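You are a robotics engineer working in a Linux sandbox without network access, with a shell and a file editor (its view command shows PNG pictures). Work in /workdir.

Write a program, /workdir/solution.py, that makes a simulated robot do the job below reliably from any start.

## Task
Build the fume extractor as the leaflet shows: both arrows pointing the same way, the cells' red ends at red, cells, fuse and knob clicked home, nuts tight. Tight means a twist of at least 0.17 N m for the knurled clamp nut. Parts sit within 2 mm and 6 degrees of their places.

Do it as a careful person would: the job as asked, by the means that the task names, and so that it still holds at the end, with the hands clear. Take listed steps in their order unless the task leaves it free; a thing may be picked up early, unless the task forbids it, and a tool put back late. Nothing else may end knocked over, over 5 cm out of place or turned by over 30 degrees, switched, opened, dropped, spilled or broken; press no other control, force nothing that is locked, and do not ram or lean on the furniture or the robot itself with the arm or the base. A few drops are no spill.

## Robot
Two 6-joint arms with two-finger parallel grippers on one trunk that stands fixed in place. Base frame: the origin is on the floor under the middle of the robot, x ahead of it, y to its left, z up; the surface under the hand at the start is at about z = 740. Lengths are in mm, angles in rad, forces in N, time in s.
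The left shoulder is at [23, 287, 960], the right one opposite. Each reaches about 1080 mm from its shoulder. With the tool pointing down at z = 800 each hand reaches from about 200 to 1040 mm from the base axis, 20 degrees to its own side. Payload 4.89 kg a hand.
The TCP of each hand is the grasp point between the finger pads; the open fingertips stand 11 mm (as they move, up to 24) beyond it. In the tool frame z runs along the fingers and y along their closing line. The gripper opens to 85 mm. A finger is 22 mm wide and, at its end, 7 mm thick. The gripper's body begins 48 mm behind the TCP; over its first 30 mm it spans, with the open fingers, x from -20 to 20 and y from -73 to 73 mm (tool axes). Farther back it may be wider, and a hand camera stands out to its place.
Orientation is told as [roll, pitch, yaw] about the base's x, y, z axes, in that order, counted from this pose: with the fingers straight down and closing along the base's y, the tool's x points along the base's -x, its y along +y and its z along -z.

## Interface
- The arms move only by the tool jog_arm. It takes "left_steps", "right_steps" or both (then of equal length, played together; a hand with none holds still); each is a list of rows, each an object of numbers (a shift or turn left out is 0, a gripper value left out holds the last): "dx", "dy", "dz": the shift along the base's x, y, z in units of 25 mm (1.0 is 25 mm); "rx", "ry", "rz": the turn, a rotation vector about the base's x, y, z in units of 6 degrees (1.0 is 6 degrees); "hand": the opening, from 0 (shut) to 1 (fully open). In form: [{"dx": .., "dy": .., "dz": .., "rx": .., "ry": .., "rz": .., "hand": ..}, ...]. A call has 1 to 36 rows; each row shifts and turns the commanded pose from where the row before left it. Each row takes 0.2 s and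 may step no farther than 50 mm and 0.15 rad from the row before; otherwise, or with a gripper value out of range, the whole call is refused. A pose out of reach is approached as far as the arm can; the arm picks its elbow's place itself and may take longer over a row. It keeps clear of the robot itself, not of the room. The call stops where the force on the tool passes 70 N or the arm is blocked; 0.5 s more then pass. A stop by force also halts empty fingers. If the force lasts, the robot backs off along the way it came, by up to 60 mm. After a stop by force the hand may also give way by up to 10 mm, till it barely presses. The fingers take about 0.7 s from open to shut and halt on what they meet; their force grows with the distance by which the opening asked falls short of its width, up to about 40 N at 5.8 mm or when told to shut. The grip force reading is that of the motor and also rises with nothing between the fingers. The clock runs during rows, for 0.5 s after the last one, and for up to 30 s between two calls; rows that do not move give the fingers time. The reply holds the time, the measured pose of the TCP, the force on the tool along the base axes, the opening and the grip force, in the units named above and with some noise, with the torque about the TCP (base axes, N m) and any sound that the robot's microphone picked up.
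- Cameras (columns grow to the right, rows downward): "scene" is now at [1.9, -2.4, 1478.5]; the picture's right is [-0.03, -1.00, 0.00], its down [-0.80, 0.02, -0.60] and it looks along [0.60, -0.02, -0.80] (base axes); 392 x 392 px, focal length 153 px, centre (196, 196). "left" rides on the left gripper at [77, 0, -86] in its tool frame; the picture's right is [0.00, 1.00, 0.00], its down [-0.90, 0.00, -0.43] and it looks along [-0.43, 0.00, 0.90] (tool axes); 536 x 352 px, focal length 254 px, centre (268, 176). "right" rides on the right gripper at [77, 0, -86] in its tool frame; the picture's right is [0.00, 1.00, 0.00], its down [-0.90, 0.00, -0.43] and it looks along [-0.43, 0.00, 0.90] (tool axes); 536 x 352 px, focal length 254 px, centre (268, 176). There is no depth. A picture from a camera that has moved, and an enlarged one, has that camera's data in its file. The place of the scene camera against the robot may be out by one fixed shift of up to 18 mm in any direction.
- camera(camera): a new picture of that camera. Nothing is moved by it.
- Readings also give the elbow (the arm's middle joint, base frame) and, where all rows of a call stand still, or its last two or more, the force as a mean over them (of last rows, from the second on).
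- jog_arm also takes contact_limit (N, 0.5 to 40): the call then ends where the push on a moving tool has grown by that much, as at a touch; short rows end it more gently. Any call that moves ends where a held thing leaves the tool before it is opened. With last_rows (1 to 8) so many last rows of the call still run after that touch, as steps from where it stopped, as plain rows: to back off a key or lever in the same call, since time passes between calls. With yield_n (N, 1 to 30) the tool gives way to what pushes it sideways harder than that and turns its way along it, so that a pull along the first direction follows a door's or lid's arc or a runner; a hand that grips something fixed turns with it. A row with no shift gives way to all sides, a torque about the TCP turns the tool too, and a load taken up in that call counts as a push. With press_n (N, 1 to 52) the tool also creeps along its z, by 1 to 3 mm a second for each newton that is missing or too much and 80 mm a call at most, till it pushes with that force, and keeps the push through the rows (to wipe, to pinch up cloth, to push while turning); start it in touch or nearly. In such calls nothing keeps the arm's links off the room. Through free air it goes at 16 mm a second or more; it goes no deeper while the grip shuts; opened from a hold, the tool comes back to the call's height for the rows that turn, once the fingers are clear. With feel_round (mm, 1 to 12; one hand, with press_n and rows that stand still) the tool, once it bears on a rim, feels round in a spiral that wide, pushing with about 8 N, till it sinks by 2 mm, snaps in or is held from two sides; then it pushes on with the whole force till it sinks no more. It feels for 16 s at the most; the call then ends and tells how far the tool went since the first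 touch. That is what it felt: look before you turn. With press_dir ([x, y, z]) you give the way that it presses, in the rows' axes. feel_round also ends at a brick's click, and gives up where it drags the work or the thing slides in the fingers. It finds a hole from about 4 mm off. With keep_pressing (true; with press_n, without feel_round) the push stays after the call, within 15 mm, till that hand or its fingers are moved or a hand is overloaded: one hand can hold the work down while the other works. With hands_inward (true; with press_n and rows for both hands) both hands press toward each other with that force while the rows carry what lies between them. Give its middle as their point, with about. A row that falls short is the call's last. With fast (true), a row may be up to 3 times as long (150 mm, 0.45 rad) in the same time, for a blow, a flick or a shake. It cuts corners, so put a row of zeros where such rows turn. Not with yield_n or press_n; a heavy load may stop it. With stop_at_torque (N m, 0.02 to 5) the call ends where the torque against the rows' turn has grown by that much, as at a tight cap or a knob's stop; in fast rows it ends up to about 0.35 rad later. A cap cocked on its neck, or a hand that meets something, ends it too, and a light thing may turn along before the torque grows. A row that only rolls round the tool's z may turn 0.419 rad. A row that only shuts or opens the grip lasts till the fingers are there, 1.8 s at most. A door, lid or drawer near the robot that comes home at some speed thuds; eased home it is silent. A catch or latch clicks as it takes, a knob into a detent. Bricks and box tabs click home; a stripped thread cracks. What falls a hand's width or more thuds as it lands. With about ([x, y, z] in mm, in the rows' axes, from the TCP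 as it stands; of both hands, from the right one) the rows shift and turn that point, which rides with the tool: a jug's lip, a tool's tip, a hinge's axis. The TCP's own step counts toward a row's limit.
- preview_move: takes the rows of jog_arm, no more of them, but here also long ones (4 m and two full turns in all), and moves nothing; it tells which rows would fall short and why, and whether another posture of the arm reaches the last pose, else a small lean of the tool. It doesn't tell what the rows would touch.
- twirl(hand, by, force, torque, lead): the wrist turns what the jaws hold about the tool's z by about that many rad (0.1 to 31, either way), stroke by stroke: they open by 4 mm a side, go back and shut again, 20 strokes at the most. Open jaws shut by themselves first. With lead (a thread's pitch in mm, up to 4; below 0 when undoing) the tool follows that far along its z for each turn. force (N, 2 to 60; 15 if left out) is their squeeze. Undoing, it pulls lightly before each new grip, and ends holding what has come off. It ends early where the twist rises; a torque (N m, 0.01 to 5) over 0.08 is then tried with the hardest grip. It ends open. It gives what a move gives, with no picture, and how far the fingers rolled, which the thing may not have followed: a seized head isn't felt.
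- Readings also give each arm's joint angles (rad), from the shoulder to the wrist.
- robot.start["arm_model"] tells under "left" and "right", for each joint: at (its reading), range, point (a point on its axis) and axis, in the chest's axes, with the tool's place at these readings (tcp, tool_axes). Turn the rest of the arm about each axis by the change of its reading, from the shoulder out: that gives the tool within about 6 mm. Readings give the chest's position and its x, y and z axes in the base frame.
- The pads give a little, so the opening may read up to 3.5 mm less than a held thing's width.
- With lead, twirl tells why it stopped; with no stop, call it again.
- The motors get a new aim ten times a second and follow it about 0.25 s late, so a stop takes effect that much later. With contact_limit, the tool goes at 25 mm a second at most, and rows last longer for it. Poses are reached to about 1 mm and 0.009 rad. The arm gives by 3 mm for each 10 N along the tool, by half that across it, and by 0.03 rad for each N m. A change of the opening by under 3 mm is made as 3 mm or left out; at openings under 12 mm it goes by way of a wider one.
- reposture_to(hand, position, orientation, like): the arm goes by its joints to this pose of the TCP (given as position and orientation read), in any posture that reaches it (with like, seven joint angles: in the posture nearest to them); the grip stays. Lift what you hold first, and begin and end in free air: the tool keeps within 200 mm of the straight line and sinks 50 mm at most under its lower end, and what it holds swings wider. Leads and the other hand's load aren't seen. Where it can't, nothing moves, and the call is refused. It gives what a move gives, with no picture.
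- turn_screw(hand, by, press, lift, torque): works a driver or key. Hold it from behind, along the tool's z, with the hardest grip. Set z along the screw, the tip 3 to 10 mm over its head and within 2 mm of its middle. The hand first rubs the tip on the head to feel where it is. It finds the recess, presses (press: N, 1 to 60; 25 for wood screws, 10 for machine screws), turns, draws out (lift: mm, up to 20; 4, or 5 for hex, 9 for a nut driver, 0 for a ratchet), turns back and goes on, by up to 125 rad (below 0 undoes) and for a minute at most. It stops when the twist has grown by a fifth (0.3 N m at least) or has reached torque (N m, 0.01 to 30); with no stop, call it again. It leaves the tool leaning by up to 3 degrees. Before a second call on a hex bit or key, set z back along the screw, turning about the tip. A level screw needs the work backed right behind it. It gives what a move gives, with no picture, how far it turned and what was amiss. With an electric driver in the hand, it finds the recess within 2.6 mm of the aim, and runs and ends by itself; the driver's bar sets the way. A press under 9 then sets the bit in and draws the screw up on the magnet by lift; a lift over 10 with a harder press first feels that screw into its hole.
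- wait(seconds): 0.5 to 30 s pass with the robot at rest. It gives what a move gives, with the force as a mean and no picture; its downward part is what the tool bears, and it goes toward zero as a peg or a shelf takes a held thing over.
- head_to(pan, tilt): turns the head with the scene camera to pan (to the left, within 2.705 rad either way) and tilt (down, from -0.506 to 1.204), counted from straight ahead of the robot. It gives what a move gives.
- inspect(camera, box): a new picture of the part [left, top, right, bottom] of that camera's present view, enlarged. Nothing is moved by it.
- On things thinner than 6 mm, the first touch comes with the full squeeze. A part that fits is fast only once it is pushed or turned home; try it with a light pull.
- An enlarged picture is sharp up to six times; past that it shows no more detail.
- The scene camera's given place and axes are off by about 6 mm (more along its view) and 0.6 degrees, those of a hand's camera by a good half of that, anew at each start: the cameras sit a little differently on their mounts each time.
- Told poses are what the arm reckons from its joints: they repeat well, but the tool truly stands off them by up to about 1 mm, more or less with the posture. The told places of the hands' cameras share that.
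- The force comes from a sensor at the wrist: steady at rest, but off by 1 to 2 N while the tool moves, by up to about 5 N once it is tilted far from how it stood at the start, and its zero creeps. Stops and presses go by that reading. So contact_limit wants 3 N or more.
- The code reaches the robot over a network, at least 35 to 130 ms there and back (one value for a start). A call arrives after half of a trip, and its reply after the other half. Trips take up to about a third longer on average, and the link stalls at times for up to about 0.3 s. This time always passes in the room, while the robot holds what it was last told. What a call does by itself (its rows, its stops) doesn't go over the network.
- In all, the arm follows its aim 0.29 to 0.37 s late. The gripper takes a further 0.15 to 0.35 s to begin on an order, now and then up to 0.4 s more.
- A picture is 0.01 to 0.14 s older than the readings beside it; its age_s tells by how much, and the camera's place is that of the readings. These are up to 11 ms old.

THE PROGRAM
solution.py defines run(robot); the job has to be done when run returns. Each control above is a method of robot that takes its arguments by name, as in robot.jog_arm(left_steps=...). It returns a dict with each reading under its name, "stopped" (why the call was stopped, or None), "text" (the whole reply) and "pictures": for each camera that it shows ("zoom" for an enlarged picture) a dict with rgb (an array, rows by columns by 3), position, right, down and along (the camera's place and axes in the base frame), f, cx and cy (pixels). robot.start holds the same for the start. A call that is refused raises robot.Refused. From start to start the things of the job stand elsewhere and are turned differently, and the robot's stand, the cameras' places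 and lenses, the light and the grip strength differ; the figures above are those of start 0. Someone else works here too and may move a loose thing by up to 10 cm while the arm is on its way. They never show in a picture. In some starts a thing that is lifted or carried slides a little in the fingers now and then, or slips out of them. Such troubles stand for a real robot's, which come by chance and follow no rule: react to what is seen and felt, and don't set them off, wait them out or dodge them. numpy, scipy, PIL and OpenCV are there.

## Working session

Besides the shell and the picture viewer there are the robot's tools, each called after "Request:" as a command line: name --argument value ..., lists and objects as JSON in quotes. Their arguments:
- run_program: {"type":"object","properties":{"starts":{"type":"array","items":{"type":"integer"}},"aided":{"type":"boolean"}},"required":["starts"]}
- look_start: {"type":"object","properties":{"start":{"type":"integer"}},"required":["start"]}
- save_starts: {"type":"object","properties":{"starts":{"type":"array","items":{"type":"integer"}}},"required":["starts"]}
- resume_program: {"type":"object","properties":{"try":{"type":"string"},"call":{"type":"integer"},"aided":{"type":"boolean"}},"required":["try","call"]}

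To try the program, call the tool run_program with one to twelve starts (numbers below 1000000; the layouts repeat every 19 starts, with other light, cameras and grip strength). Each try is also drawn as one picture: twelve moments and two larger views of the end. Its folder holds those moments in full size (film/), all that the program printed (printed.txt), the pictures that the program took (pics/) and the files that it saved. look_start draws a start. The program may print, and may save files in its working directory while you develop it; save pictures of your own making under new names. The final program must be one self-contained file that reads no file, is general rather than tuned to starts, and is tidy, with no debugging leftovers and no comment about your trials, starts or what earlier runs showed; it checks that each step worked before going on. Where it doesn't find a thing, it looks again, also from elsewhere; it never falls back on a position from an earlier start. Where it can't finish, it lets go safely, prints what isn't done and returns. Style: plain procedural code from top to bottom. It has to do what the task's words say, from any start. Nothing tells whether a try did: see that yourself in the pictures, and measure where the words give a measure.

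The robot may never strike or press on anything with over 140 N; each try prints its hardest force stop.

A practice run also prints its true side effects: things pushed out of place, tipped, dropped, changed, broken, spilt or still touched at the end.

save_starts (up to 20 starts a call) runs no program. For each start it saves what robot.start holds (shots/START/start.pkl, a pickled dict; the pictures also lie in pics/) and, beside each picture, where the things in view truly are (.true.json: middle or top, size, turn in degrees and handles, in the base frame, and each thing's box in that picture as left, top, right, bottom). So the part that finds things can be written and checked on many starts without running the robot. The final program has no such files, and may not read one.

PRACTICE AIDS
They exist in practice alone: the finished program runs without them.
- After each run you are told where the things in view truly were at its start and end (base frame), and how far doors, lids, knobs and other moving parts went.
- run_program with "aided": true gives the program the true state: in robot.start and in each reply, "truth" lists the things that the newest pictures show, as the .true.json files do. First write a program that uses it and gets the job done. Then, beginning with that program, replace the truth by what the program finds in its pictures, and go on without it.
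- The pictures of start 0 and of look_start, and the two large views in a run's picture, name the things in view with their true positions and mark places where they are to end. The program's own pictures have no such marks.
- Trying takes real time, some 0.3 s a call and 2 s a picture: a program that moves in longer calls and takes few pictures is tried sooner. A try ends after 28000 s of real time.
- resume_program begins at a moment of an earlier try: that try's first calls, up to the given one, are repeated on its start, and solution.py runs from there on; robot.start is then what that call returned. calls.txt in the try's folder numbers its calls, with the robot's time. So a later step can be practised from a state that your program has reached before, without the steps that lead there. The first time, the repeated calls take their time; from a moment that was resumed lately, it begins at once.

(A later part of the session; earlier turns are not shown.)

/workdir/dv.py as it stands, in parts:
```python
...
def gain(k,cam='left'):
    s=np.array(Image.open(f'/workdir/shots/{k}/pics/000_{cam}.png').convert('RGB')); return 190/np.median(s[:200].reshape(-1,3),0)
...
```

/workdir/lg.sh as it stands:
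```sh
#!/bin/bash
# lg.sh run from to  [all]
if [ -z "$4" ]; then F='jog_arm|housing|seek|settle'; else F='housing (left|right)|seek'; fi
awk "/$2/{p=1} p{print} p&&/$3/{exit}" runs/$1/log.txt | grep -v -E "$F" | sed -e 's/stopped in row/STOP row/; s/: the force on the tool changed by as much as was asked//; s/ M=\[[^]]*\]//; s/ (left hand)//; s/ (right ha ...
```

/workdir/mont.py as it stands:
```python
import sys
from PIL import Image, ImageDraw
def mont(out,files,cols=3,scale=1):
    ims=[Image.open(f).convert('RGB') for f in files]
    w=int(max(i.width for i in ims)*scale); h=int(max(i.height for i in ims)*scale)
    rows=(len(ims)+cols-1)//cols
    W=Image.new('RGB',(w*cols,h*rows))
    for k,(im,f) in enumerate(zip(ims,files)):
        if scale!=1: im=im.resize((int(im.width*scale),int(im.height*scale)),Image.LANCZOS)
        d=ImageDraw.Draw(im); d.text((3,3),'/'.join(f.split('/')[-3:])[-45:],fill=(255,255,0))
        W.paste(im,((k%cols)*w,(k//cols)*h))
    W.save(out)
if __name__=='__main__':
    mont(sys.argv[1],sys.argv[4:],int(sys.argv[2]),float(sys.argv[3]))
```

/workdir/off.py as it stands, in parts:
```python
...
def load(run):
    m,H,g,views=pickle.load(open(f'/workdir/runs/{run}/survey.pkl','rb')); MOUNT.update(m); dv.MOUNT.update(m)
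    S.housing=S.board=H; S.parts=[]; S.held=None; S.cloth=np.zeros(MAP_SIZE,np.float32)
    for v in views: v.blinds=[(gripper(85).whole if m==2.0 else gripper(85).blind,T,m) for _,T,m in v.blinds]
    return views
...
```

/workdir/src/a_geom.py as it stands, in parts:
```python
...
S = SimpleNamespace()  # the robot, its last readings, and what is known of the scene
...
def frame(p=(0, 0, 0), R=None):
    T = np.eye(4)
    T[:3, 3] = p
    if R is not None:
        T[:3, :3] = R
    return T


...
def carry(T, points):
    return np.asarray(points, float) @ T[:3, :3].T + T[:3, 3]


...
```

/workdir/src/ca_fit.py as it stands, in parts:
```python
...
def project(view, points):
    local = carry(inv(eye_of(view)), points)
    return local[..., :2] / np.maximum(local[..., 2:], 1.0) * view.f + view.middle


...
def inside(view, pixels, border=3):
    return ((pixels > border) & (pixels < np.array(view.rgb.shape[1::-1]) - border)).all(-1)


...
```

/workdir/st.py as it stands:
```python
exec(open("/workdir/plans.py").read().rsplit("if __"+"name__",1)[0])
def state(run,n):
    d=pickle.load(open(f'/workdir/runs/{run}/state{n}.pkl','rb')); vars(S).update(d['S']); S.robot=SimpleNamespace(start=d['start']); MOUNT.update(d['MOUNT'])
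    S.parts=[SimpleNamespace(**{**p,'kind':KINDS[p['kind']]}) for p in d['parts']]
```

Request:
run_program --starts '[48,50,51,53,54,55]'

```text
start 48: the program ran to its end; ended at 2999 s after 1143 calls; force stops 0; side effects: none; picture: runs/022_start48/film.png
truly, at the start (base frame, mm): wire guard middle [593.0, 255.0, 780.0], turned 0.0 degrees; dust filter middle [695.0, 255.0, 780.0], turned 0.0 degrees; pleated filter middle [785.0, 255.0, 780.0], turned 0.0 degrees; carbon filter middle [549.0, 255.0, 780.0], turned 0.0 degrees; fan insert middle [735.0, 360.0, 753.0], turned 90.0 degrees; wire guard middle [739.0, 255.0, 780.0], turned 0.0 degrees; duct cover middle [739.0, -65.0, 771.0], turned 0.0 degrees; lithium cell middle [635.0, -65.0, 763.0], turned -90.0 degrees; knurled clamp nut middle [493.0, -43.0, 748.0], turned -164.0 degrees; lithium cell middle [595.0, -65.0, 763.0], turned -90.0 degrees; knurled clamp nut middle [472.0, -115.0, 748.0], turned 130.0 degrees; flat fuse middle [466.0, 103.0, 742.0], turned 22.0 degrees; speed control knob middle [536.0, -7.0, 758.0], turned -123.0 degrees; yellow towel middle [661.0, 481.0, 762.0], its own corners [[713.0, 592.0, 746.0], [617.0, 580.0, 741.0], [600.0, 523.0, 749.0], [739.0, 390.0, 741.0]], 20% lying open; teal t-shirt middle [618.0, -479.0, 786.0], its own corners (two of the hem, then the upper outer ends) [[519.0, -436.0, 742.0], [551.0, -455.0, 741.0], [521.0, -519.0, 770.0], [521.0, -504.0, 744.0]], the middle of its top edge [676.0, -500.0, 818.0], 12% lying open; extractor housing middle [673.0, 95.0, 787.0], turned -90.0 degrees
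truly, at the end (base frame, mm): wire guard middle [705.0, 159.0, 785.0], turned 90.0 degrees; dust filter middle [705.0, 140.0, 785.0], turned 90.0 degrees; pleated filter middle [706.0, 116.0, 785.0], turned 90.0 degrees; carbon filter middle [705.0, 91.0, 785.0], turned 90.0 degrees; fan insert middle [705.0, 59.0, 785.0], turned -90.0 degrees; wire guard middle [705.0, 31.0, 785.0], turned 90.0 degrees; duct cover middle [705.0, 95.0, 829.0], turned 90.0 degrees; lithium cell middle [645.0, 131.0, 768.0], turned -91.0 degrees; knurled clamp nut middle [665.0, 37.0, 828.0], turned -72.0 degrees; lithium cell middle [612.0, 131.0, 768.0], turned -89.0 degrees; knurled clamp nut middle [745.0, 153.0, 828.0], turned 127.0 degrees; flat fuse middle [623.0, 67.0, 786.0], turned 90.0 degrees; speed control knob middle [623.0, 37.0, 784.0], turned -96.0 degrees; teal t-shirt middle [618.0, -479.0, 786.0], its own corners (two of the hem, then the upper outer ends) [[519.0, -436.0, 742.0], [551.0, -455.0, 741.0], [521.0, -519.0, 770.0], [521.0, -504.0, 744.0]], the middle of its top edge [676.0, -500.0, 818.0], 12% lying open; yellow towel middle [661.0, 481.0, 762.0], its own corners [[713.0, 592.0, 746.0], [617.0, 580.0, 741.0], [600.0, 523.0, 749.0], [739.0, 390.0, 741.0]], 20% lying open
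drops [0, 2, 7, 9, 10, 12]
FAILED None
t 2999 real 4172 cpu 1427 notes survey(fan) rearrange(fan) DROP(fan) put_in(fan) study(fan) survey(fan) rearrange(fan) DROP(pleated filter) put_in(pleated filter) study(pleated filter) survey(pleated filter) rearrange(pleated filter) study(pleated filter) survey(pleated filter) study(pleated filter) survey(pleated filter) study(pleated filter) survey(pleated filter) DROP(cell) put_in(cell) DROP(knob) put_in(knob) DROP(cover) put_in(cover) DROP(nut) put_in(nut)

start 50: the program ran to its end; ended at 2292 s after 1011 calls; force stops 0; side effects: none; picture: runs/022_start50/film.png
truly, at the start (base frame, mm): wire guard middle [693.0, 155.0, 780.0], turned 0.0 degrees; dust filter middle [795.0, 155.0, 780.0], turned 0.0 degrees; pleated filter middle [885.0, 155.0, 780.0], turned 0.0 degrees; carbon filter middle [649.0, 155.0, 780.0], turned 0.0 degrees; fan insert middle [743.0, 155.0, 780.0], turned 0.0 degrees; wire guard middle [839.0, 155.0, 780.0], turned 0.0 degrees; duct cover middle [839.0, -165.0, 771.0], turned 0.0 degrees; lithium cell middle [735.0, -165.0, 763.0], turned -90.0 degrees; knurled clamp nut middle [573.0, -149.0, 748.0], turned 45.0 degrees; lithium cell middle [695.0, -165.0, 763.0], turned -90.0 degrees; knurled clamp nut middle [580.0, -215.0, 748.0], turned -66.0 degrees; flat fuse middle [669.0, -62.0, 752.0], turned 86.0 degrees; speed control knob middle [642.0, -109.0, 758.0], turned -80.0 degrees; yellow towel middle [761.0, 381.0, 762.0], its own corners [[813.0, 492.0, 747.0], [717.0, 480.0, 741.0], [700.0, 423.0, 749.0], [839.0, 289.0, 741.0]], 20% lying open; extractor housing middle [773.0, -5.0, 787.0], turned -90.0 degrees; extractor kit board middle [771.0, -5.0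, 752.0], turned -90.0 degrees
truly, at the end (base frame, mm): wire guard middle [805.0, 59.0, 785.0], turned 90.0 degrees; dust filter middle [804.0, 40.0, 785.0], turned 90.0 degrees; fan insert middle [805.0, -41.0, 785.0], turned -90.0 degrees; wire guard middle [805.0, -69.0, 785.0], turned 90.0 degrees; duct cover middle [804.0, -5.0, 829.0], turned -90.0 degrees; lithium cell middle [745.0, 31.0, 768.0], turned -90.0 degrees; knurled clamp nut middle [765.0, -63.0, 828.0], turned 143.0 degrees; lithium cell middle [712.0, 31.0, 768.0], turned -91.0 degrees; knurled clamp nut middle [787.0, -7.0, 828.0], turned -63.0 degrees; flat fuse middle [723.0, -33.0, 786.0], turned 90.0 degrees; speed control knob middle [723.0, -63.0, 784.0], turned -179.0 degrees; teal t-shirt middle [718.0, -579.0, 786.0], its own corners (two of the hem, then the upper outer ends) [[619.0, -536.0, 742.0], [651.0, -555.0, 741.0], [621.0, -619.0, 770.0], [621.0, -604.0, 744.0]], the middle of its top edge [776.0, -600.0, 818.0], 12% lying open; yellow towel middle [761.0, 381.0, 762.0], its own corners [[813.0, 492.0, 747.0], [717.0, 480.0, 741.0], [700.0, 423.0, 749.0], [839.0, 289.0, 741.0]], 20% lying open
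drops [3, 4, 7, 9, 10, 12]
FAILED far nut
t 2292 real 3635 cpu 918 notes survey(fan) DROP(carbon filter) put_in(carbon filter) DROP(wire guard) put_in(wire guard) study(wire guard) survey(wire guard) DROP(cell) put_in(cell) take(fuse) rearrange(fuse) rearrange(fuse) DROP(knob) put_in(knob) DROP(cover) put_in(cover) take(nut) study(nut) survey(nut) DROP(nut) put_in(nut) study(nut) survey(nut) study(nut) survey(nut) study(nut) survey(nut) study(nut) survey(nut) study(nut) survey(nut) take(nut) rearrange(nut) survey(nut) study(nut)

start 51: the program ran to its end; ended at 1740 s after 837 calls; force stops 0; side effects: none; picture: runs/022_start51/film.png
truly, at the start (base frame, mm): wire guard middle [543.0, 205.0, 780.0], turned 0.0 degrees; dust filter middle [645.0, 205.0, 780.0], turned 0.0 degrees; pleated filter middle [735.0, 205.0, 780.0], turned 0.0 degrees; carbon filter middle [499.0, 205.0, 780.0], turned 0.0 degrees; fan insert middle [600.0, 170.0, 780.0], turned 89.0 degrees; wire guard middle [689.0, 205.0, 780.0], turned 0.0 degrees; duct cover middle [689.0, -115.0, 771.0], turned 0.0 degrees; lithium cell middle [585.0, -115.0, 763.0], turned -90.0 degrees; knurled clamp nut middle [410.0, -104.0, 748.0], turned -5.0 degrees; lithium cell middle [503.0, -99.0, 759.0], turned -80.0 degrees; knurled clamp nut middle [461.0, -189.0, 748.0], turned -107.0 degrees; flat fuse middle [414.0, 82.0, 742.0], turned -81.0 degrees; speed control knob middle [444.0, -57.0, 748.0], turned 78.0 degrees; extractor housing middle [623.0, 45.0, 787.0], turned -90.0 degrees; extractor kit board middle [621.0, 45.0, 752.0], turned -90.0 degrees; yellow towel middle [611.0, 431.0, 762.0], its own corners [[663.0, 542.0, 747.0], [567.0, 530.0, 741.0],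 [550.0, 473.0, 749.0], [689.0, 339.0, 741.0]], 20% lying open
truly, at the end (base frame, mm): wire guard middle [655.0, 108.0, 785.0], turned -90.0 degrees; dust filter middle [656.0, 90.0, 785.0], turned 90.0 degrees; fan insert middle [655.0, 10.0, 785.0], turned -90.0 degrees; wire guard middle [655.0, -18.0, 785.0], turned 90.0 degrees; duct cover middle [655.0, 45.0, 829.0], turned 90.0 degrees; lithium cell middle [595.0, 81.0, 768.0], turned -90.0 degrees; knurled clamp nut middle [615.0, -13.0, 828.0], turned 144.0 degrees; lithium cell middle [562.0, 81.0, 768.0], turned -90.0 degrees; knurled clamp nut middle [695.0, 103.0, 828.0], turned 62.0 degrees; flat fuse middle [573.0, 17.0, 786.0], turned -91.0 degrees; speed control knob middle [573.0, -13.0, 784.0], turned 113.0 degrees; teal t-shirt middle [568.0, -529.0, 786.0], its own corners (two of the hem, then the upper outer ends) [[469.0, -486.0, 742.0], [501.0, -505.0, 741.0], [471.0, -569.0, 770.0], [471.0, -554.0, 744.0]], the middle of its top edge [626.0, -550.0, 818.0], 12% lying open; yellow towel middle [611.0, 431.0, 762.0], its own corners [[663.0, 542.0, 747.0], [567.0, 530.0, 741.0], [550.0, 473.0, 749.0], [689.0, 339.0, 741.0]], 20% lying open
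drops [1, 5, 6, 8, 10, 11]
FAILED None
t 1740 real 2655 cpu 354 notes survey(fan) DROP(dust filter) put_in(dust filter) DROP(wire guard) put_in(wire guard) DROP(cell) put_in(cell) DROP(fuse) put_in(fuse) DROP(cover) put_in(cover) DROP(nut) put_in(nut) study(nut) survey(nut) rearrange(nut) rearrange(nut) rearrange(nut)

start 53: the program ran to its end; ended at 3792 s after 1082 calls; force stops 0; side effects: none; picture: runs/022_start53/film.png
truly, at the start (base frame, mm): wire guard middle [543.0, 55.0, 780.0], turned 0.0 degrees; dust filter middle [645.0, 55.0, 780.0], turned 0.0 degrees; pleated filter middle [735.0, 55.0, 780.0], turned 0.0 degrees; carbon filter middle [499.0, 55.0, 780.0], turned 0.0 degrees; fan insert middle [593.0, 55.0, 780.0], turned 0.0 degrees; wire guard middle [689.0, 55.0, 780.0], turned 0.0 degrees; duct cover middle [689.0, -265.0, 771.0], turned 0.0 degrees; lithium cell middle [586.0, -265.0, 763.0], turned -90.0 degrees; knurled clamp nut middle [463.0, -275.0, 749.0], turned -125.0 degrees; lithium cell middle [546.0, -265.0, 763.0], turned -90.0 degrees; knurled clamp nut middle [486.0, -387.0, 748.0], turned -8.0 degrees; flat fuse middle [423.0, -165.0, 742.0], turned 156.0 degrees; speed control knob middle [449.0, -211.0, 748.0], turned 115.0 degrees; teal t-shirt middle [568.0, -679.0, 786.0], its own corners (two of the hem, then the upper outer ends) [[469.0, -636.0, 742.0], [501.0, -654.0, 741.0], [471.0, -718.0, 770.0], [471.0, -704.0, 744.0]], the middle of its top edge [626.0, -700.0, 818.0], 12% lying open; extractor housing middle [623.0, -105.0, 787.0], turned -90.0 degrees; yellow towel middle [611.0, 281.0, 762.0], its own corners [[663.0, 392.0, 747.0], [567.0, 380.0, 741.0], [550.0, 323.0,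 749.0], [689.0, 189.0, 741.0]], 20% lying open
truly, at the end (base frame, mm): wire guard middle [543.0, 55.0, 780.0], turned 0.0 degrees; dust filter middle [655.0, -59.0, 785.0], turned 89.0 degrees; pleated filter middle [655.0, -83.0, 785.0], turned 90.0 degrees; carbon filter middle [499.0, 55.0, 780.0], turned 0.0 degrees; fan insert middle [655.0, -140.0, 785.0], turned -90.0 degrees; wire guard middle [689.0, 55.0, 780.0], turned 0.0 degrees; duct cover middle [689.0, -265.0, 771.0], turned 0.0 degrees; lithium cell middle [586.0, -265.0, 763.0], turned -90.0 degrees; knurled clamp nut middle [463.0, -275.0, 749.0], turned -125.0 degrees; lithium cell middle [546.0, -265.0, 763.0], turned -90.0 degrees; knurled clamp nut middle [486.0, -387.0, 748.0], turned -8.0 degrees; flat fuse middle [423.0, -165.0, 742.0], turned 156.0 degrees; speed control knob middle [449.0, -211.0, 748.0], turned 115.0 degrees; yellow towel middle [611.0, 281.0, 762.0], its own corners [[663.0, 392.0, 747.0], [567.0, 380.0, 741.0], [550.0, 323.0, 749.0], [689.0, 189.0, 741.0]], 20% lying open; teal t-shirt middle [568.0, -679.0, 786.0], its own corners (two of the hem, then the upper outer ends) [[469.0, -636.0, 742.0], [501.0, -654.0, 741.0], [471.0, -718.0, 770.0], [471.0, -704.0, 744.0]], the middle of its top edge [626.0, -700.0, 818.0], 12% lying open
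drops [0, 3, 7, 9, 10, 11]
FAILED pleated filter
t 3792 real 5527 cpu 2793 notes survey(fan) DROP(fan) put_in(fan) study(fan) survey(fan) take(fan) rearrange(fan) take(fan) rearrange(fan) survey(fan) take(fan) rearrange(fan) rearrange(fan) study(pleated filter) study(pleated filter) study(pleated filter) study(pleated filter) study(pleated filter) survey(pleated filter) study(pleated filter) study(pleated filter) study(pleated filter) survey(pleated filter) study(pleated filter) study(pleated filter) study(pleated filter) study(pleated filter) survey(pleated filter) study(pleated filter) study(pleated filter) study(pleated filter) study(pleated filter) survey(pleated filter) study(pleated filter) study(pleated filter) study(pleated filter) study(pleated filter) survey(pleated filter) study(pleated filter) study(pleated filter) study(pleated filter) study(pleated filter) survey(pleated filter)

start 54: the program ran to its end; ended at 2294 s after 1081 calls; force stops 0; side effects: none; picture: runs/022_start54/film.png
truly, at the start (base frame, mm): wire guard middle [693.0, 255.0, 780.0], turned 0.0 degrees; dust filter middle [795.0, 255.0, 780.0], turned 0.0 degrees; pleated filter middle [885.0, 255.0, 780.0], turned 0.0 degrees; carbon filter middle [649.0, 255.0, 780.0], turned 0.0 degrees; fan insert middle [743.0, 255.0, 780.0], turned 0.0 degrees; wire guard middle [839.0, 255.0, 780.0], turned 0.0 degrees; duct cover middle [839.0, -65.0, 771.0], turned 0.0 degrees; lithium cell middle [735.0, -65.0, 763.0], turned -90.0 degrees; knurled clamp nut middle [601.0, -67.0, 748.0], turned -35.0 degrees; lithium cell middle [695.0, -65.0, 763.0], turned -90.0 degrees; knurled clamp nut middle [608.0, -150.0, 748.0], turned -90.0 degrees; flat fuse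 middle [638.0, 83.0, 752.0], turned 4.0 degrees; speed control knob middle [583.0, 10.0, 748.0], turned 175.0 degrees; yellow towel middle [761.0, 481.0, 762.0], its own corners [[813.0, 592.0, 747.0], [717.0, 580.0, 741.0], [700.0, 523.0, 749.0], [839.0, 389.0, 741.0]], 20% lying open; extractor housing middle [773.0, 95.0, 787.0], turned -90.0 degrees; teal t-shirt middle [718.0, -479.0, 786.0], its own corners (two of the hem, then the upper outer ends) [[619.0, -436.0, 742.0], [651.0, -455.0, 741.0], [621.0, -519.0, 770.0], [621.0, -504.0, 744.0]], the middle of its top edge [776.0, -500.0, 818.0], 12% lying open
truly, at the end (base frame, mm): wire guard middle [805.0, 159.0, 785.0], turned 90.0 degrees; dust filter middle [805.0, 141.0, 785.0], turned 90.0 degrees; pleated filter middle [805.0, 117.0, 785.0], turned 90.0 degrees; carbon filter middle [805.0, 91.0, 785.0], turned 90.0 degrees; fan insert middle [805.0, 60.0, 785.0], turned -90.0 degrees; wire guard middle [805.0, 32.0, 785.0], turned 90.0 degrees; duct cover middle [805.0, 95.0, 829.0], turned -90.0 degrees; lithium cell middle [745.0, 131.0, 768.0], turned -90.0 degrees; knurled clamp nut middle [765.0, 37.0, 828.0], turned 30.0 degrees; lithium cell middle [712.0, 132.0, 768.0], turned -90.0 degrees; knurled clamp nut middle [845.0, 153.0, 828.0], turned 70.0 degrees; flat fuse middle [723.0, 68.0, 786.0], turned 88.0 degrees; speed control knob middle [723.0, 38.0, 784.0], turned 104.0 degrees; teal t-shirt middle [718.0, -479.0, 786.0], its own corners (two of the hem, then the upper outer ends) [[619.0, -436.0, 742.0], [651.0, -455.0, 741.0], [621.0, -519.0, 770.0], [621.0, -504.0, 744.0]], the middle of its top edge [776.0, -500.0, 818.0], 12% lying open; yellow towel middle [761.0, 481.0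, 762.0], its own corners [[813.0, 592.0, 747.0], [717.0, 580.0, 741.0], [700.0, 523.0, 749.0], [839.0, 389.0, 741.0]], 20% lying open
drops [1, 5, 7, 9, 10, 11]
FAILED None
t 2294 real 3189 cpu 677 notes survey(fan) DROP(dust filter) put_in(dust filter) study(dust filter) survey(dust filter) rearrange(dust filter) study(dust filter) study(dust filter) survey(dust filter) survey(dust filter) DROP(wire guard) put_in(wire guard) DROP(cell) put_in(cell) DROP(knob) put_in(knob) study(knob) survey(knob) rearrange(knob) rearrange(cover) DROP(cover) put_in(cover) DROP(nut) put_in(nut)

start 55: the program ran to its end; ended at 1723 s after 838 calls; force stops 0; side effects: none; picture: runs/022_start55/film.png
truly, at the start (base frame, mm): wire guard middle [593.0, 155.0, 780.0], turned 0.0 degrees; dust filter middle [695.0, 155.0, 780.0], turned 0.0 degrees; pleated filter middle [785.0, 155.0, 780.0], turned 0.0 degrees; carbon filter middle [549.0, 155.0, 780.0], turned 0.0 degrees; fan insert middle [643.0, 155.0, 780.0], turned 0.0 degrees; wire guard middle [739.0, 155.0, 780.0], turned 0.0 degrees; duct cover middle [727.0, -217.0, 766.0], turned 103.0 degrees; lithium cell middle [635.0, -165.0, 763.0], turned -90.0 degrees; knurled clamp nut middle [495.0, -143.0, 748.0], turned 57.0 degrees; lithium cell middle [595.0, -165.0, 763.0], turned -90.0 degrees; flat fuse middle [561.0, -69.0, 752.0], turned 18.0 degrees; speed control knob middle [549.0, -97.0, 758.0], turned -90.0 degrees; extractor housing middle [673.0, -5.0, 787.0], turned -90.0 degrees; teal t-shirt middle [618.0, -579.0, 786.0], its own corners (two of the hem, then the upper outer ends) [[519.0, -536.0, 742.0], [551.0, -554.0, 741.0], [521.0, -618.0, 770.0], [521.0, -604.0, 744.0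]], the middle of its top edge [676.0, -600.0, 818.0], 12% lying open; extractor kit board middle [671.0, -5.0, 752.0], turned -90.0 degrees; yellow towel middle [661.0, 381.0, 762.0], its own corners [[713.0, 493.0, 747.0], [617.0, 480.0, 741.0], [600.0, 423.0, 749.0], [739.0, 289.0, 741.0]], 20% lying open
truly, at the end (base frame, mm): wire guard middle [705.0, 59.0, 785.0], turned -90.0 degrees; dust filter middle [705.0, 41.0, 785.0], turned 90.0 degrees; pleated filter middle [705.0, 17.0, 785.0], turned 90.0 degrees; carbon filter middle [705.0, -9.0, 785.0], turned 90.0 degrees; fan insert middle [705.0, -40.0, 785.0], turned -90.0 degrees; wire guard middle [705.0, -68.0, 785.0], turned 90.0 degrees; duct cover middle [705.0, -4.0, 829.0], turned -90.0 degrees; lithium cell middle [645.0, 32.0, 768.0], turned -90.0 degrees; knurled clamp nut middle [745.0, 54.0, 828.0], turned 151.0 degrees; lithium cell middle [612.0, 32.0, 768.0], turned -91.0 degrees; knurled clamp nut middle [666.0, -62.0, 828.0], turned -129.0 degrees; flat fuse middle [623.0, -32.0, 786.0], turned 92.0 degrees; speed control knob middle [623.0, -62.0, 784.0], turned -102.0 degrees; yellow towel middle [661.0, 381.0, 762.0], its own corners [[713.0, 493.0, 747.0], [617.0, 480.0, 741.0], [600.0, 423.0, 749.0], [739.0, 289.0, 741.0]], 20% lying open; teal t-shirt middle [618.0, -579.0, 786.0], its own corners (two of the hem, then the upper outer ends) [[519.0, -536.0, 742.0], [551.0, -554.0, 741.0], [521.0, -618.0, 770.0], [521.0, -604.0, 744.0]], the middle of its top edge [676.0, -600.0, 818.0], 12% lying open
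drops [4, 5, 7, 8, 10, 11]
FAILED None
t 1723 real 2660 cpu 395 notes survey(fan) DROP(wire guard) put_in(wire guard) DROP(wire guard) put_in(wire guard) study(wire guard) survey(wire guard) DROP(cell) put_in(cell) rearrange(fuse) DROP(fuse) put_in(fuse) take(fuse) study(knob) survey(knob) DROP(cover) put_in(cover) put_in(nut)
```

```bash
cd /workdir; W=200 ./lg.sh 022_start53 '======= pleated' 'survey' | head -50
```

```text
[ 789.6 c310] ======= pleated filter
[ 789.6 c310] >> study pleated filter
[ 801.7 c314] recognise pleated filter 2 w 0.78 sup 0.92 col 0.85 n 464 at [112.68 160.55  31.18] up [ 0. -0.  1.] 0.5s o114_r_pleated_filter.jpg
[ 801.7 c314] recognise pleated filter 2 w 0.78 sup 0.92 col 0.85 n 464 at [112.68 160.55  31.18] up [ 0. -0.  1.] 2.3s o115_r_pleated_filter.jpg
[ 801.7 c314] << study True
[ 801.7 c314] plan pleated filter 0.7s cost 26.8 left hold 0/6 take 2.8 short 0 wide 26
[ 801.7 c314] >> take pleated filter
[ 815.7 c321] << take True
[ 815.7 c321] >> put_in pleated filter
[ 821.8 c327] hold True change in tool [ 0.35  0.01 -0.63  0.18  0.06 -0.29]
[ 821.8 c327] >> line_up 
[ 825.6 c332] hold True change in tool [ 0.03  0.01 -0.1   0.09  0.02 -0.06]
[ 829.2 c337] hold True change in tool [-0.17  0.04 -0.11 -0.05  0.1  -0.05]
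[ 832.8 c342] hold True change in tool [ 0.13  0.01  0.08 -0.11 -0.13 -0.09]
[ 836.5 c347] hold True change in tool [-0.12 -0.01  0.16 -0.03  0.1  -0.05]
[ 836.5 c347] << line_up True
[ 836.5 c347] >> sink 
[ 844.6 c350] << sink 11.433445846314271
[ 847.7 c352] << put_in True
[ 847.7 c352] >> study pleated filter
[ 854.4 c357] recognise pleated filter 2 w 0.21 sup 0.87 col 0.24 n 335 at [32.78 20.97 35.79] up [ 0.01 -0.04  1.  ] 0.6s o128_r_pleated_filter.jpg
[ 854.4 c357] recognise pleated filter 2 w 0.21 sup 0.87 col 0.24 n 335 at [32.78 20.97 35.79] up [ 0.01 -0.04  1.  ] 3.3s o129_r_pleated_filter.jpg
[ 854.4 c357] recognise pleated filter 2 w 0.24 sup 0.81 col 0.29 n 356 at [32.77 21.59 35.7 ] up [-0.01  0.02  1.  ] 14.8s o130_r_pleated_filter.jpg
[ 854.4 c357] << study False
[ 854.4 c357] >> survey pleated filter
```

```bash
cd /workdir && python3 mont.py /tmp/m.jpg 1 0.8 runs/022_start53/o115_r_pleated_filter.jpg runs/022_start53/o128_r_pleated_filter.jpg; for r in 017_start38 017_start40 017_start42 017_start44 017_start49 017_start52 018_start39 018_start41 018_start43 018_start45 018_start46 018_start47 022_start48 022_start50 022_start51 022_start53 022_start54 022_start55; do echo $r; awk '/recognise/{last=$0} /======= done/{print last}' runs/$r/log.txt | sed -E 's/.*recognise (\w+).* w ([0-9.]+) sup ([0-9.]+) col ([0-9.]+).*/\1:\3\/\4/' | tr '\n' ' '; echo; done
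```

```text
017_start38
fan:0.91/0.85 dust:0.90/0.89 pleated:0.80/0.79 carbon:0.92/0.96 wire:0.82/0.84 wire:0.83/0.87 cell:0.93/0.73 cell:0.86/0.86 fuse:0.91/0.99 knob:0.82/1.00 cover:0.71/0.99 nut:0.93/0.97 nut:0.87/0.92 
017_start40
fan:0.85/0.86 dust:0.94/0.93 pleated:0.81/0.80 carbon:0.84/0.99 wire:0.85/0.81 wire:0.82/0.84 cell:0.94/0.72 cell:0.94/0.90 fuse:0.93/0.99 knob:0.80/0.99 cover:0.75/0.99 nut:0.81/1.00 nut:0.91/0.99 
017_start42
fan:0.92/0.86 dust:0.92/0.87 pleated:0.79/0.77 carbon:0.91/0.97 wire:0.83/0.86 wire:0.83/0.85 cell:0.93/0.77 cell:0.94/0.88 fuse:0.94/0.92 knob:0.80/1.00 cover:0.79/0.97 nut:0.89/0.99 nut:0.88/0.96 
017_start44
fan:0.87/0.85 dust:0.93/0.89 pleated:0.82/0.77 carbon:0.88/0.98 wire:0.88/0.86 wire:0.83/0.88 cell:0.91/0.74 cell:0.88/0.88 fuse:0.92/0.61 knob:0.81/1.00 cover:0.69/0.96 nut:0.87/1.00 nut:0.96/0.93 
017_start49
fan:0.94/0.84 dust:0.94/0.87 pleated:0.90/0.74 carbon:0.95/0.95 wire:0.82/0.86 wire:0.83/0.87 cell:0.89/0.76 cell:0.92/0.91 fuse:0.93/0.91 knob:0.83/0.99 cover:0.65/0.97 nut:0.90/0.99 nut:0.90/1.00 
017_start52
fan:0.95/0.86 dust:0.91/0.88 pleated:0.86/0.75 carbon:0.93/0.94 wire:0.83/0.84 wire:0.83/0.88 cell:0.94/0.73 cell:0.94/0.86 fuse:0.94/0.99 knob:0.84/1.00 cover:0.74/1.00 nut:0.88/1.00 nut:0.96/1.00 
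018_start39
fan:0.92/0.84 dust:0.96/0.87 pleated:0.84/0.77 carbon:0.97/0.97 wire:0.82/0.85 wire:0.89/0.86 cell:0.93/0.74 cell:0.91/0.85 fuse:0.90/0.98 knob:0.81/0.99 cover:0.78/0.99 nut:0.86/0.99 nut:0.93/0.93 
018_start41
fan:0.85/0.85 dust:0.87/0.87 pleated:0.73/0.80 carbon:0.90/0.94 wire:0.86/0.88 wire:0.46/0.93 cell:0.86/0.74 cell:0.89/0.88 fuse:0.94/0.99 knob:0.82/0.99 cover:0.68/0.97 nut:0.83/0.99 nut:0.86/0.99 
018_start43
fan:0.90/0.85 dust:0.93/0.88 pleated:0.88/0.77 carbon:0.94/0.93 wire:0.88/0.83 wire:0.83/0.86 cell:0.92/0.74 cell:0.90/0.85 fuse:0.94/0.93 knob:0.84/0.99 cover:0.71/0.99 nut:0.91/1.00 nut:0.95/0.94 
018_start45
fan:0.91/0.85 dust:0.93/0.91 pleated:0.89/0.81 carbon:0.37/0.00 wire:0.90/0.85 wire:0.82/0.87 cell:0.87/0.78 cell:0.85/0.78 fuse:0.90/0.89 knob:0.82/0.99 cover:0.74/0.99 nut:0.82/0.99 nut:0.94/1.00 
018_start46
fan:0.92/0.84 dust:0.91/0.89 pleated:0.83/0.79 carbon:0.96/0.97 wire:0.92/0.86 wire:0.82/0.86 cell:0.92/0.73 cell:0.92/0.88 fuse:0.91/0.98 knob:0.82/0.99 cover:0.80/0.99 nut:0.93/1.00 nut:0.91/0.93 
018_start47
fan:0.89/0.86 dust:0.88/0.91 pleated:0.76/0.77 carbon:0.76/1.00 wire:0.78/0.81 wire:0.75/0.91 cell:0.92/0.76 cell:0.90/0.88 fuse:0.94/0.99 knob:0.84/0.99 cover:0.64/0.99 nut:0.88/0.99 nut:0.89/0.98 
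022_start48
fan:0.94/0.87 dust:0.96/0.91 pleated:0.86/0.66 carbon:0.95/0.95 wire:0.83/0.82 wire:0.83/0.86 cell:0.94/0.77 cell:0.95/0.87 fuse:0.92/0.90 knob:0.85/0.99 cover:0.74/0.98 nut:0.93/0.99 nut:0.95/0.94 
022_start50
fan:0.89/0.86 dust:0.92/0.92 pleated:0.82/0.76 carbon:0.98/0.98 wire:0.84/0.86 wire:0.79/0.86 cell:0.93/0.74 cell:0.94/0.88 fuse:0.93/0.94 knob:0.84/1.00 cover:0.70/0.99 nut:0.79/0.99 nut:0.36/0.63 
022_start51
fan:0.90/0.85 dust:0.89/0.84 pleated:0.83/0.67 carbon:0.90/0.99 wire:0.78/0.83 wire:0.81/0.86 cell:0.91/0.74 cell:0.88/0.89 fuse:0.91/0.99 knob:0.83/0.99 cover:0.81/0.99 nut:0.88/0.99 nut:0.93/1.00 
022_start53
fan:0.93/0.61 dust:0.90/0.85 pleated:0.41/0.53 
022_start54
fan:0.94/0.87 dust:0.88/0.67 pleated:0.86/0.79 carbon:0.99/0.97 wire:0.84/0.83 wire:0.84/0.86 cell:0.90/0.76 cell:0.89/0.88 fuse:0.88/0.97 knob:0.84/0.99 cover:0.78/0.99 nut:0.92/1.00 nut:0.94/0.96 
022_start55
fan:0.89/0.85 dust:0.86/0.89 pleated:0.80/0.86 carbon:0.87/0.98 wire:0.79/0.84 wire:0.82/0.87 cell:0.91/0.75 cell:0.92/0.90 fuse:0.93/1.00 knob:0.80/1.00 cover:0.76/0.99 nut:0.86/0.99 nut:0.82/1.00 
```

View /tmp/m.jpg

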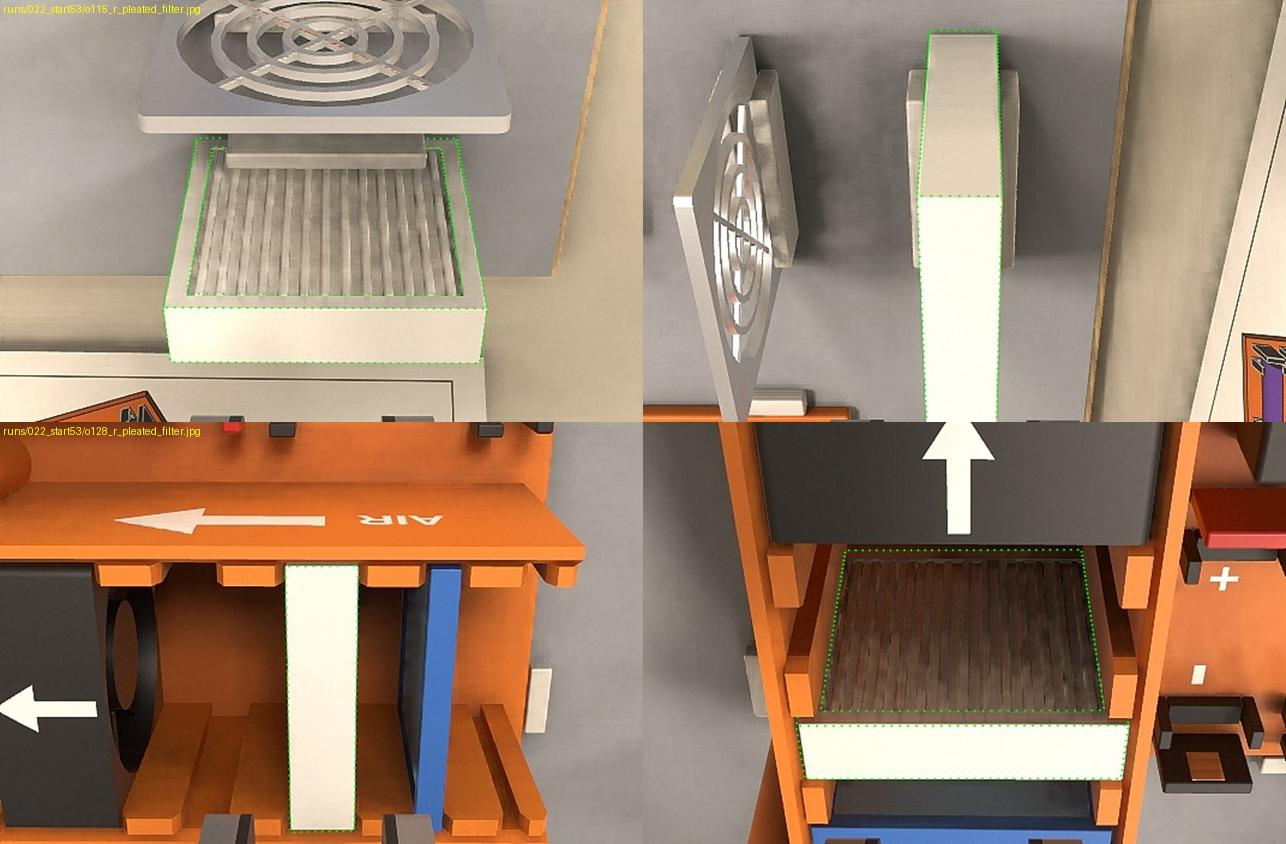

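```bash
cd /workdir && cat > /tmp/t.py <<'EOF'
exec(open('/workdir/st.py').read())
from PIL import Image
for f in sorted(glob.glob('/workdir/runs/02[2]_start*/state1.pkl')+glob.glob('/workdir/runs/01[78]_start*/state1.pkl')):
    d=pickle.load(open(f,'rb')); print(f.split('/')[-2],{k:v.round(2) for k,v in d['S']['gain'].items()})
im=np.array(Image.open('/workdir/runs/022_start53/o128_r_pleated_filter.jpg')).astype(float)
g=pickle.load(open('/workdir/runs/022_start53/state1.pkl','rb'))['S']['gain']
for u,v in ((400,330),(1200,410),(1200,250),(760,250),(50,350)):
    p=im[v-3:v+3,u-3:u+3].mean((0,1)); print(p,[cv2.cvtColor((p*x/190).astype(np.float32)[None,None],cv2.COLOR_RGB2HSV)[0,0] for x in g.values()])
EOF
python3 /tmp/t.py; ls shots | wc -l; ls runs/022_start53/pics | head; ls runs/022_start53/pics | wc -l
```

```text
017_start38 {'left': array([1.28, 1.37, 1.45]), 'right': array([1.23, 1.26, 1.37])}
017_start40 {'left': array([1.  , 1.02, 1.12]), 'right': array([1.24, 1.23, 1.28])}
017_start42 {'left': array([1.06, 1.19, 1.31]), 'right': array([1.12, 1.23, 1.33])}
017_start44 {'left': array([1.2 , 1.32, 1.38]), 'right': array([1.12, 1.22, 1.2 ])}
017_start49 {'left': array([0.9 , 0.95, 1.07]), 'right': array([1.04, 1.11, 1.18])}
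017_start52 {'left': array([1.01, 1.06, 1.21]), 'right': array([1.05, 1.12, 1.27])}
018_start39 {'left': array([1.19, 1.33, 1.4 ]), 'right': array([1.18, 1.23, 1.36])}
018_start41 {'left': array([1.02, 1.09, 1.17]), 'right': array([1.34, 1.46, 1.64])}
018_start43 {'left': array([1.14, 1.28, 1.37]), 'right': array([1.25, 1.35, 1.42])}
018_start45 {'left': array([1.  , 1.13, 1.19]), 'right': array([0.92, 0.95, 1.03])}
018_start46 {'left': array([1.21, 1.28, 1.4 ]), 'right': array([1.4 , 1.44, 1.47])}
018_start47 {'left': array([1.09, 1.21, 1.27]), 'right': array([1.28, 1.41, 1.51])}
022_start48 {'left': array([1.14, 1.26, 1.36]), 'right': array([0.83, 0.88, 0.96])}
022_start50 {'left': array([0.95, 1.01, 1.13]), 'right': array([1.16, 1.21, 1.38])}
022_start51 {'left': array([0.99, 1.07, 1.19]), 'right': array([1.13, 1.21, 1.28])}
022_start53 {'left': array([0.95, 1.09, 1.25]), 'right': array([1.19, 1.38, 1.56])}
022_start54 {'left': array([1.1, 1.1, 1.2]), 'right': array([1.25, 1.32, 1.46])}
022_start55 {'left': array([0.95, 1.04, 1.19]), 'right': array([1.19, 1.28, 1.32])}
[254.11 246.11 226.11] [array([203.14,   0.14,   1.49], dtype=float32), array([196.45,   0.14,   1.85], dtype=float32)]
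[253.61 254.56 240.61] [array([204.96,   0.19,   1.58], dtype=float32), array([200.3 ,   0.19,   1.97], dtype=float32)]
[71.89 47.89 33.56] [array([22.59,  0.39,  0.36], dtype=float32), array([24.39,  0.39,  0.45], dtype=float32)]
[169.83 160.83 153.83] [array([215.18,   0.16,   1.01], dtype=float32), array([209.71,   0.15,   1.26], dtype=float32)]
[168.17 166.53 160.64] [array([209.82,   0.2 ,   1.06], dtype=float32), array([205.47,   0.2 ,   1.32], dtype=float32)]
19
000_left.json
000_left.png
000_right.json
000_right.png
000_scene.json
000_scene.png
001_zoom.json
001_zoom.png
002_zoom.json
002_zoom.png
1562
```

```bash
cd /workdir && cat > /tmp/t.py <<'EOF'
exec(open('/workdir/st.py').read())
from PIL import Image
def hsv(p): return cv2.cvtColor((p/190).astype(np.float32)[None,None],cv2.COLOR_RGB2HSV)[0,0]
for f in sorted(glob.glob('/workdir/runs/02[2]_start*/state1.pkl')+glob.glob('/workdir/runs/01[78]_start*/state1.pkl')):
    run=f.split('/')[-2]; state(run,1); res={'left':[],'right':[]}; tab={'left':[],'right':[]}
    pts=carry(S.board,[(x,y,0) for x in range(-140,141,10) for y in range(-210,211,10) if max(abs(x),abs(y))>95])
    tp=carry(S.board,[(x,y,-10) for x in range(-300,-170,10) for y in range(-210,211,10)])
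    for j in sorted(glob.glob(f'/workdir/runs/{run}/pics/*.json'))[3:70]:
        d=json.load(open(j)); cam=d.get('camera') or d.get('name')
        if 'scene' in j: continue
        rgb=np.array(Image.open(j[:-4]+'png'))[...,:3]
        if 'zoom' in j: continue
        cam='left' if 'left' in j.split('/')[-1] else 'right'
        R=np.stack([d['right'],d['down'],d['along']],1)
        v=SimpleNamespace(camera=cam,rgb=rgb,told=frame(d['position'],R),f=d['f'],middle=np.array([d['cx'],d['cy']]))
        for P,r in ((pts,res),(tp,tab)):
            px=project(v,P); px=px[inside(v,px)&(px[:,1]<250)].astype(int)
            if len(px)>50: r[cam].append(np.median(rgb[px[:,1],px[:,0]],0))
    print(run,end=' ')
    for cam in res:
        a=np.array(res[cam]); t=np.array(tab[cam])
        if len(a): a=a*S.gain[cam]; t=t*S.gain[cam]; print(cam,len(a),'board r/g b/g',(a[:,[0,2]]/a[:,1:2]).mean(0),(a[:,[0,2]]/a[:,1:2]).std(0),'v',(a[:,1].min()/190).round(2),(a[:,1].max()/190).round(2),'table',len(t) and (t[:,[0,2]]/t[:,1:2]).mean(0),end=' | ')
    print()
EOF
python3 /tmp/t.py; cat runs/022_start53/pics/001_zoom.json
```

```text
017_start38 left 2 board r/g b/g [0.91 1.04] [0.02 0.01] v 0.82 0.85 table [0.95 0.93] | right 3 board r/g b/g [1.   1.09] [0.04 0.01] v 0.79 0.87 table [1.01 0.96] | 
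017_start40 left 2 board r/g b/g [0.97 1.14] [0.02 0.01] v 0.52 0.6 table [1. 1.] | right 3 board r/g b/g [1.  1.1] [0.05 0.01] v 0.55 0.78 table [0.99 0.97] | 
017_start42 left 2 board r/g b/g [0.93 1.1 ] [0.01 0.  ] v 0.77 0.88 table [0.98 0.99] | right 3 board r/g b/g [0.97 1.13] [0.02 0.03] v 0.73 0.85 table [0.99 0.99] | 
017_start44 left 2 board r/g b/g [0.91 1.07] [0.01 0.  ] v 0.87 0.93 table [0.97 0.97] | right 3 board r/g b/g [0.94 1.04] [0.01 0.  ] v 1.04 1.11 table [0.98 0.92] | 
017_start49 left 2 board r/g b/g [0.95 1.12] [0.01 0.01] v 0.62 0.67 table [1.01 1.  ] | right 3 board r/g b/g [1.02 1.1 ] [0.08 0.02] v 0.68 0.94 table [0.99 0.95] | 
017_start52 left 2 board r/g b/g [0.98 1.11] [0.04 0.01] v 0.62 0.63 table [1.01 1.  ] | right 3 board r/g b/g [0.98 1.13] [0.03 0.02] v 0.66 0.89 table [0.99 0.99] | 
018_start39 left 2 board r/g b/g [0.93 1.06] [0.02 0.01] v 0.86 0.87 table [0.96 0.95] | right 5 board r/g b/g [0.98 1.16] [0.04 0.02] v 0.61 0.83 table [0.99 1.01] | 
018_start41 left 2 board r/g b/g [0.94 1.13] [0.01 0.01] v 0.65 0.66 table [1. 1.] | right 4 board r/g b/g [0.95 1.14] [0.01 0.01] v 0.71 0.75 table [1.   1.01] | 
018_start43 left 3 board r/g b/g [0.9  1.06] [0.02 0.01] v 0.85 0.96 table [0.94 0.95] | right 5 board r/g b/g [0.92 1.08] [0.02 0.02] v 0.67 1.07 table [0.95 0.95] | 
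018_start45 left 3 board r/g b/g [0.91 1.05] [0.03 0.01] v 0.72 0.91 table [0.94 0.94] | right 4 board r/g b/g [1.01 1.1 ] [0.06 0.01] v 0.68 0.9 table [0.98 1.01] | 
018_start46 left 2 board r/g b/g [0.93 1.1 ] [0.02 0.01] v 0.78 0.81 table [0.98 0.99] | right 4 board r/g b/g [0.99 1.11] [0.05 0.02] v 0.73 1.02 table [0.98 0.94] | 
018_start47 left 2 board r/g b/g [0.91 1.07] [0.02 0.01] v 0.76 0.82 table [0.96 0.95] | right 3 board r/g b/g [0.94 1.1 ] [0.02 0.02] v 0.68 0.95 table [0.97 0.97] | 
022_start48 left 2 board r/g b/g [0.92 1.08] [0.02 0.  ] v 0.84 0.92 table [0.96 0.96] | right 3 board r/g b/g [0.97 1.13] [0.01 0.02] v 0.5 0.7 table [0.99 0.98] | 
022_start50 left 3 board r/g b/g [0.97 1.14] [0.02 0.03] v 0.48 0.66 table [1. 1.] | right 5 board r/g b/g [0.96 1.15] [0.02 0.03] v 0.54 0.88 table [0.99 1.  ] | 
022_start51 left 2 board r/g b/g [0.95 1.12] [0.03 0.01] v 0.68 0.72 table [1. 1.] | right 3 board r/g b/g [1.  1.1] [0.05 0.02] v 0.63 0.85 table [0.99 0.96] | 
022_start53 left 2 board r/g b/g [0.93 1.08] [0.01 0.02] v 0.69 0.74 table [0.97 0.99] | right 6 board r/g b/g [0.95 1.11] [0.02 0.02] v 0.83 1.05 table [0.94 0.97] | 
022_start54 left 2 board r/g b/g [0.95 1.12] [0.02 0.  ] v 0.66 0.72 table [1.   1.01] | right 3 board r/g b/g [0.97 1.15] [0.02 0.01] v 0.57 0.8 table [1. 1.] | 
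022_start55 left 2 board r/g b/g [0.96 1.13] [0.02 0.02] v 0.62 0.76 table [1.   1.01] | right 3 board r/g b/g [0.94 1.07] [0.01 0.  ] v 1.0 1.14 table [0.97 0.96] | 
{"position": [477.4, 81.8, 1185.7], "right": [-0.0004, 1.0, -0.0017], "down": [0.9027, 0.0012, 0.4302], "along": [0.4302, -0.0015, -0.9027], "f": 379.6, "cx": 268.0, "cy": 88.5, "age_s": 0.095}
```

```bash
cd /workdir && python3 mont.py /tmp/m.jpg 2 1 runs/022_start53/pics/000_left.png runs/022_start53/pics/000_right.png runs/022_start54/pics/000_left.png runs/022_start54/pics/000_right.png
```

```text
(no output)
```

View /tmp/m.jpg

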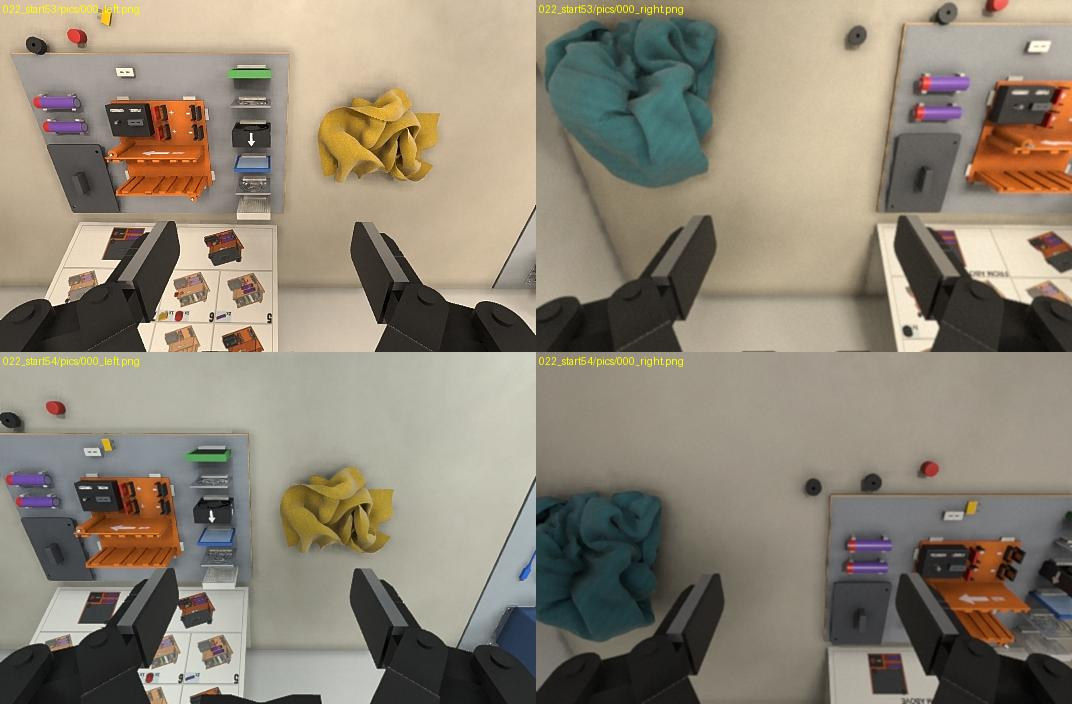

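```bash
cd /workdir && head -30 runs/022_start54/calls.txt | cut -c1-200; ls runs/022_start54/pics | sed -n '1,40p' | tr '\n' ' '; du -sh runs; df -h /workdir | tail -1
```

```text
1 0.2 s inspect
2 0.4 s inspect
3 0.8 s camera
4 0.9 s camera
5 5.8 s jog_arm
6 9.6 s jog_arm
7 9.7 s inspect
8 12.8 s jog_arm
9 12.9 s inspect
10 16.0 s jog_arm
11 16.1 s inspect
12 19.0 s jog_arm
13 19.1 s inspect
14 22.3 s jog_arm
15 22.4 s inspect
16 22.7 s inspect
17 28.8 s jog_arm
18 34.6 s jog_arm
19 34.7 s inspect
20 37.7 s jog_arm
21 37.8 s inspect
22 41.0 s jog_arm
23 41.2 s inspect
24 44.2 s jog_arm
25 44.3 s inspect
26 47.2 s jog_arm
27 47.4 s inspect
28 47.7 s inspect
29 50.3 s jog_arm
30 50.4 s camera
000_left.json 000_left.png 000_right.json 000_right.png 000_scene.json 000_scene.png 001_zoom.json 001_zoom.png 002_zoom.json 002_zoom.png 003_left.json 003_left.png 004_right.json 004_right.png 008_zoom.json 008_zoom.png 011_zoom.json 011_zoom.png 013_zoom.json 013_zoom.png 016_zoom.json 016_zoom.png 018_zoom.json 018_zoom.png 019_zoom.json 019_zoom.png 024_zoom.json 024_zoom.png 026_zoom.json 026_zoom.png 029_zoom.json 029_zoom.png 031_zoom.json 031_zoom.png 034_zoom.json 034_zoom.png 035_zoom.json 035_zoom.png 037_right.json 037_right.png 7.3G	runs
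/dev/vda        252G  8.9G   73G  11% /
```

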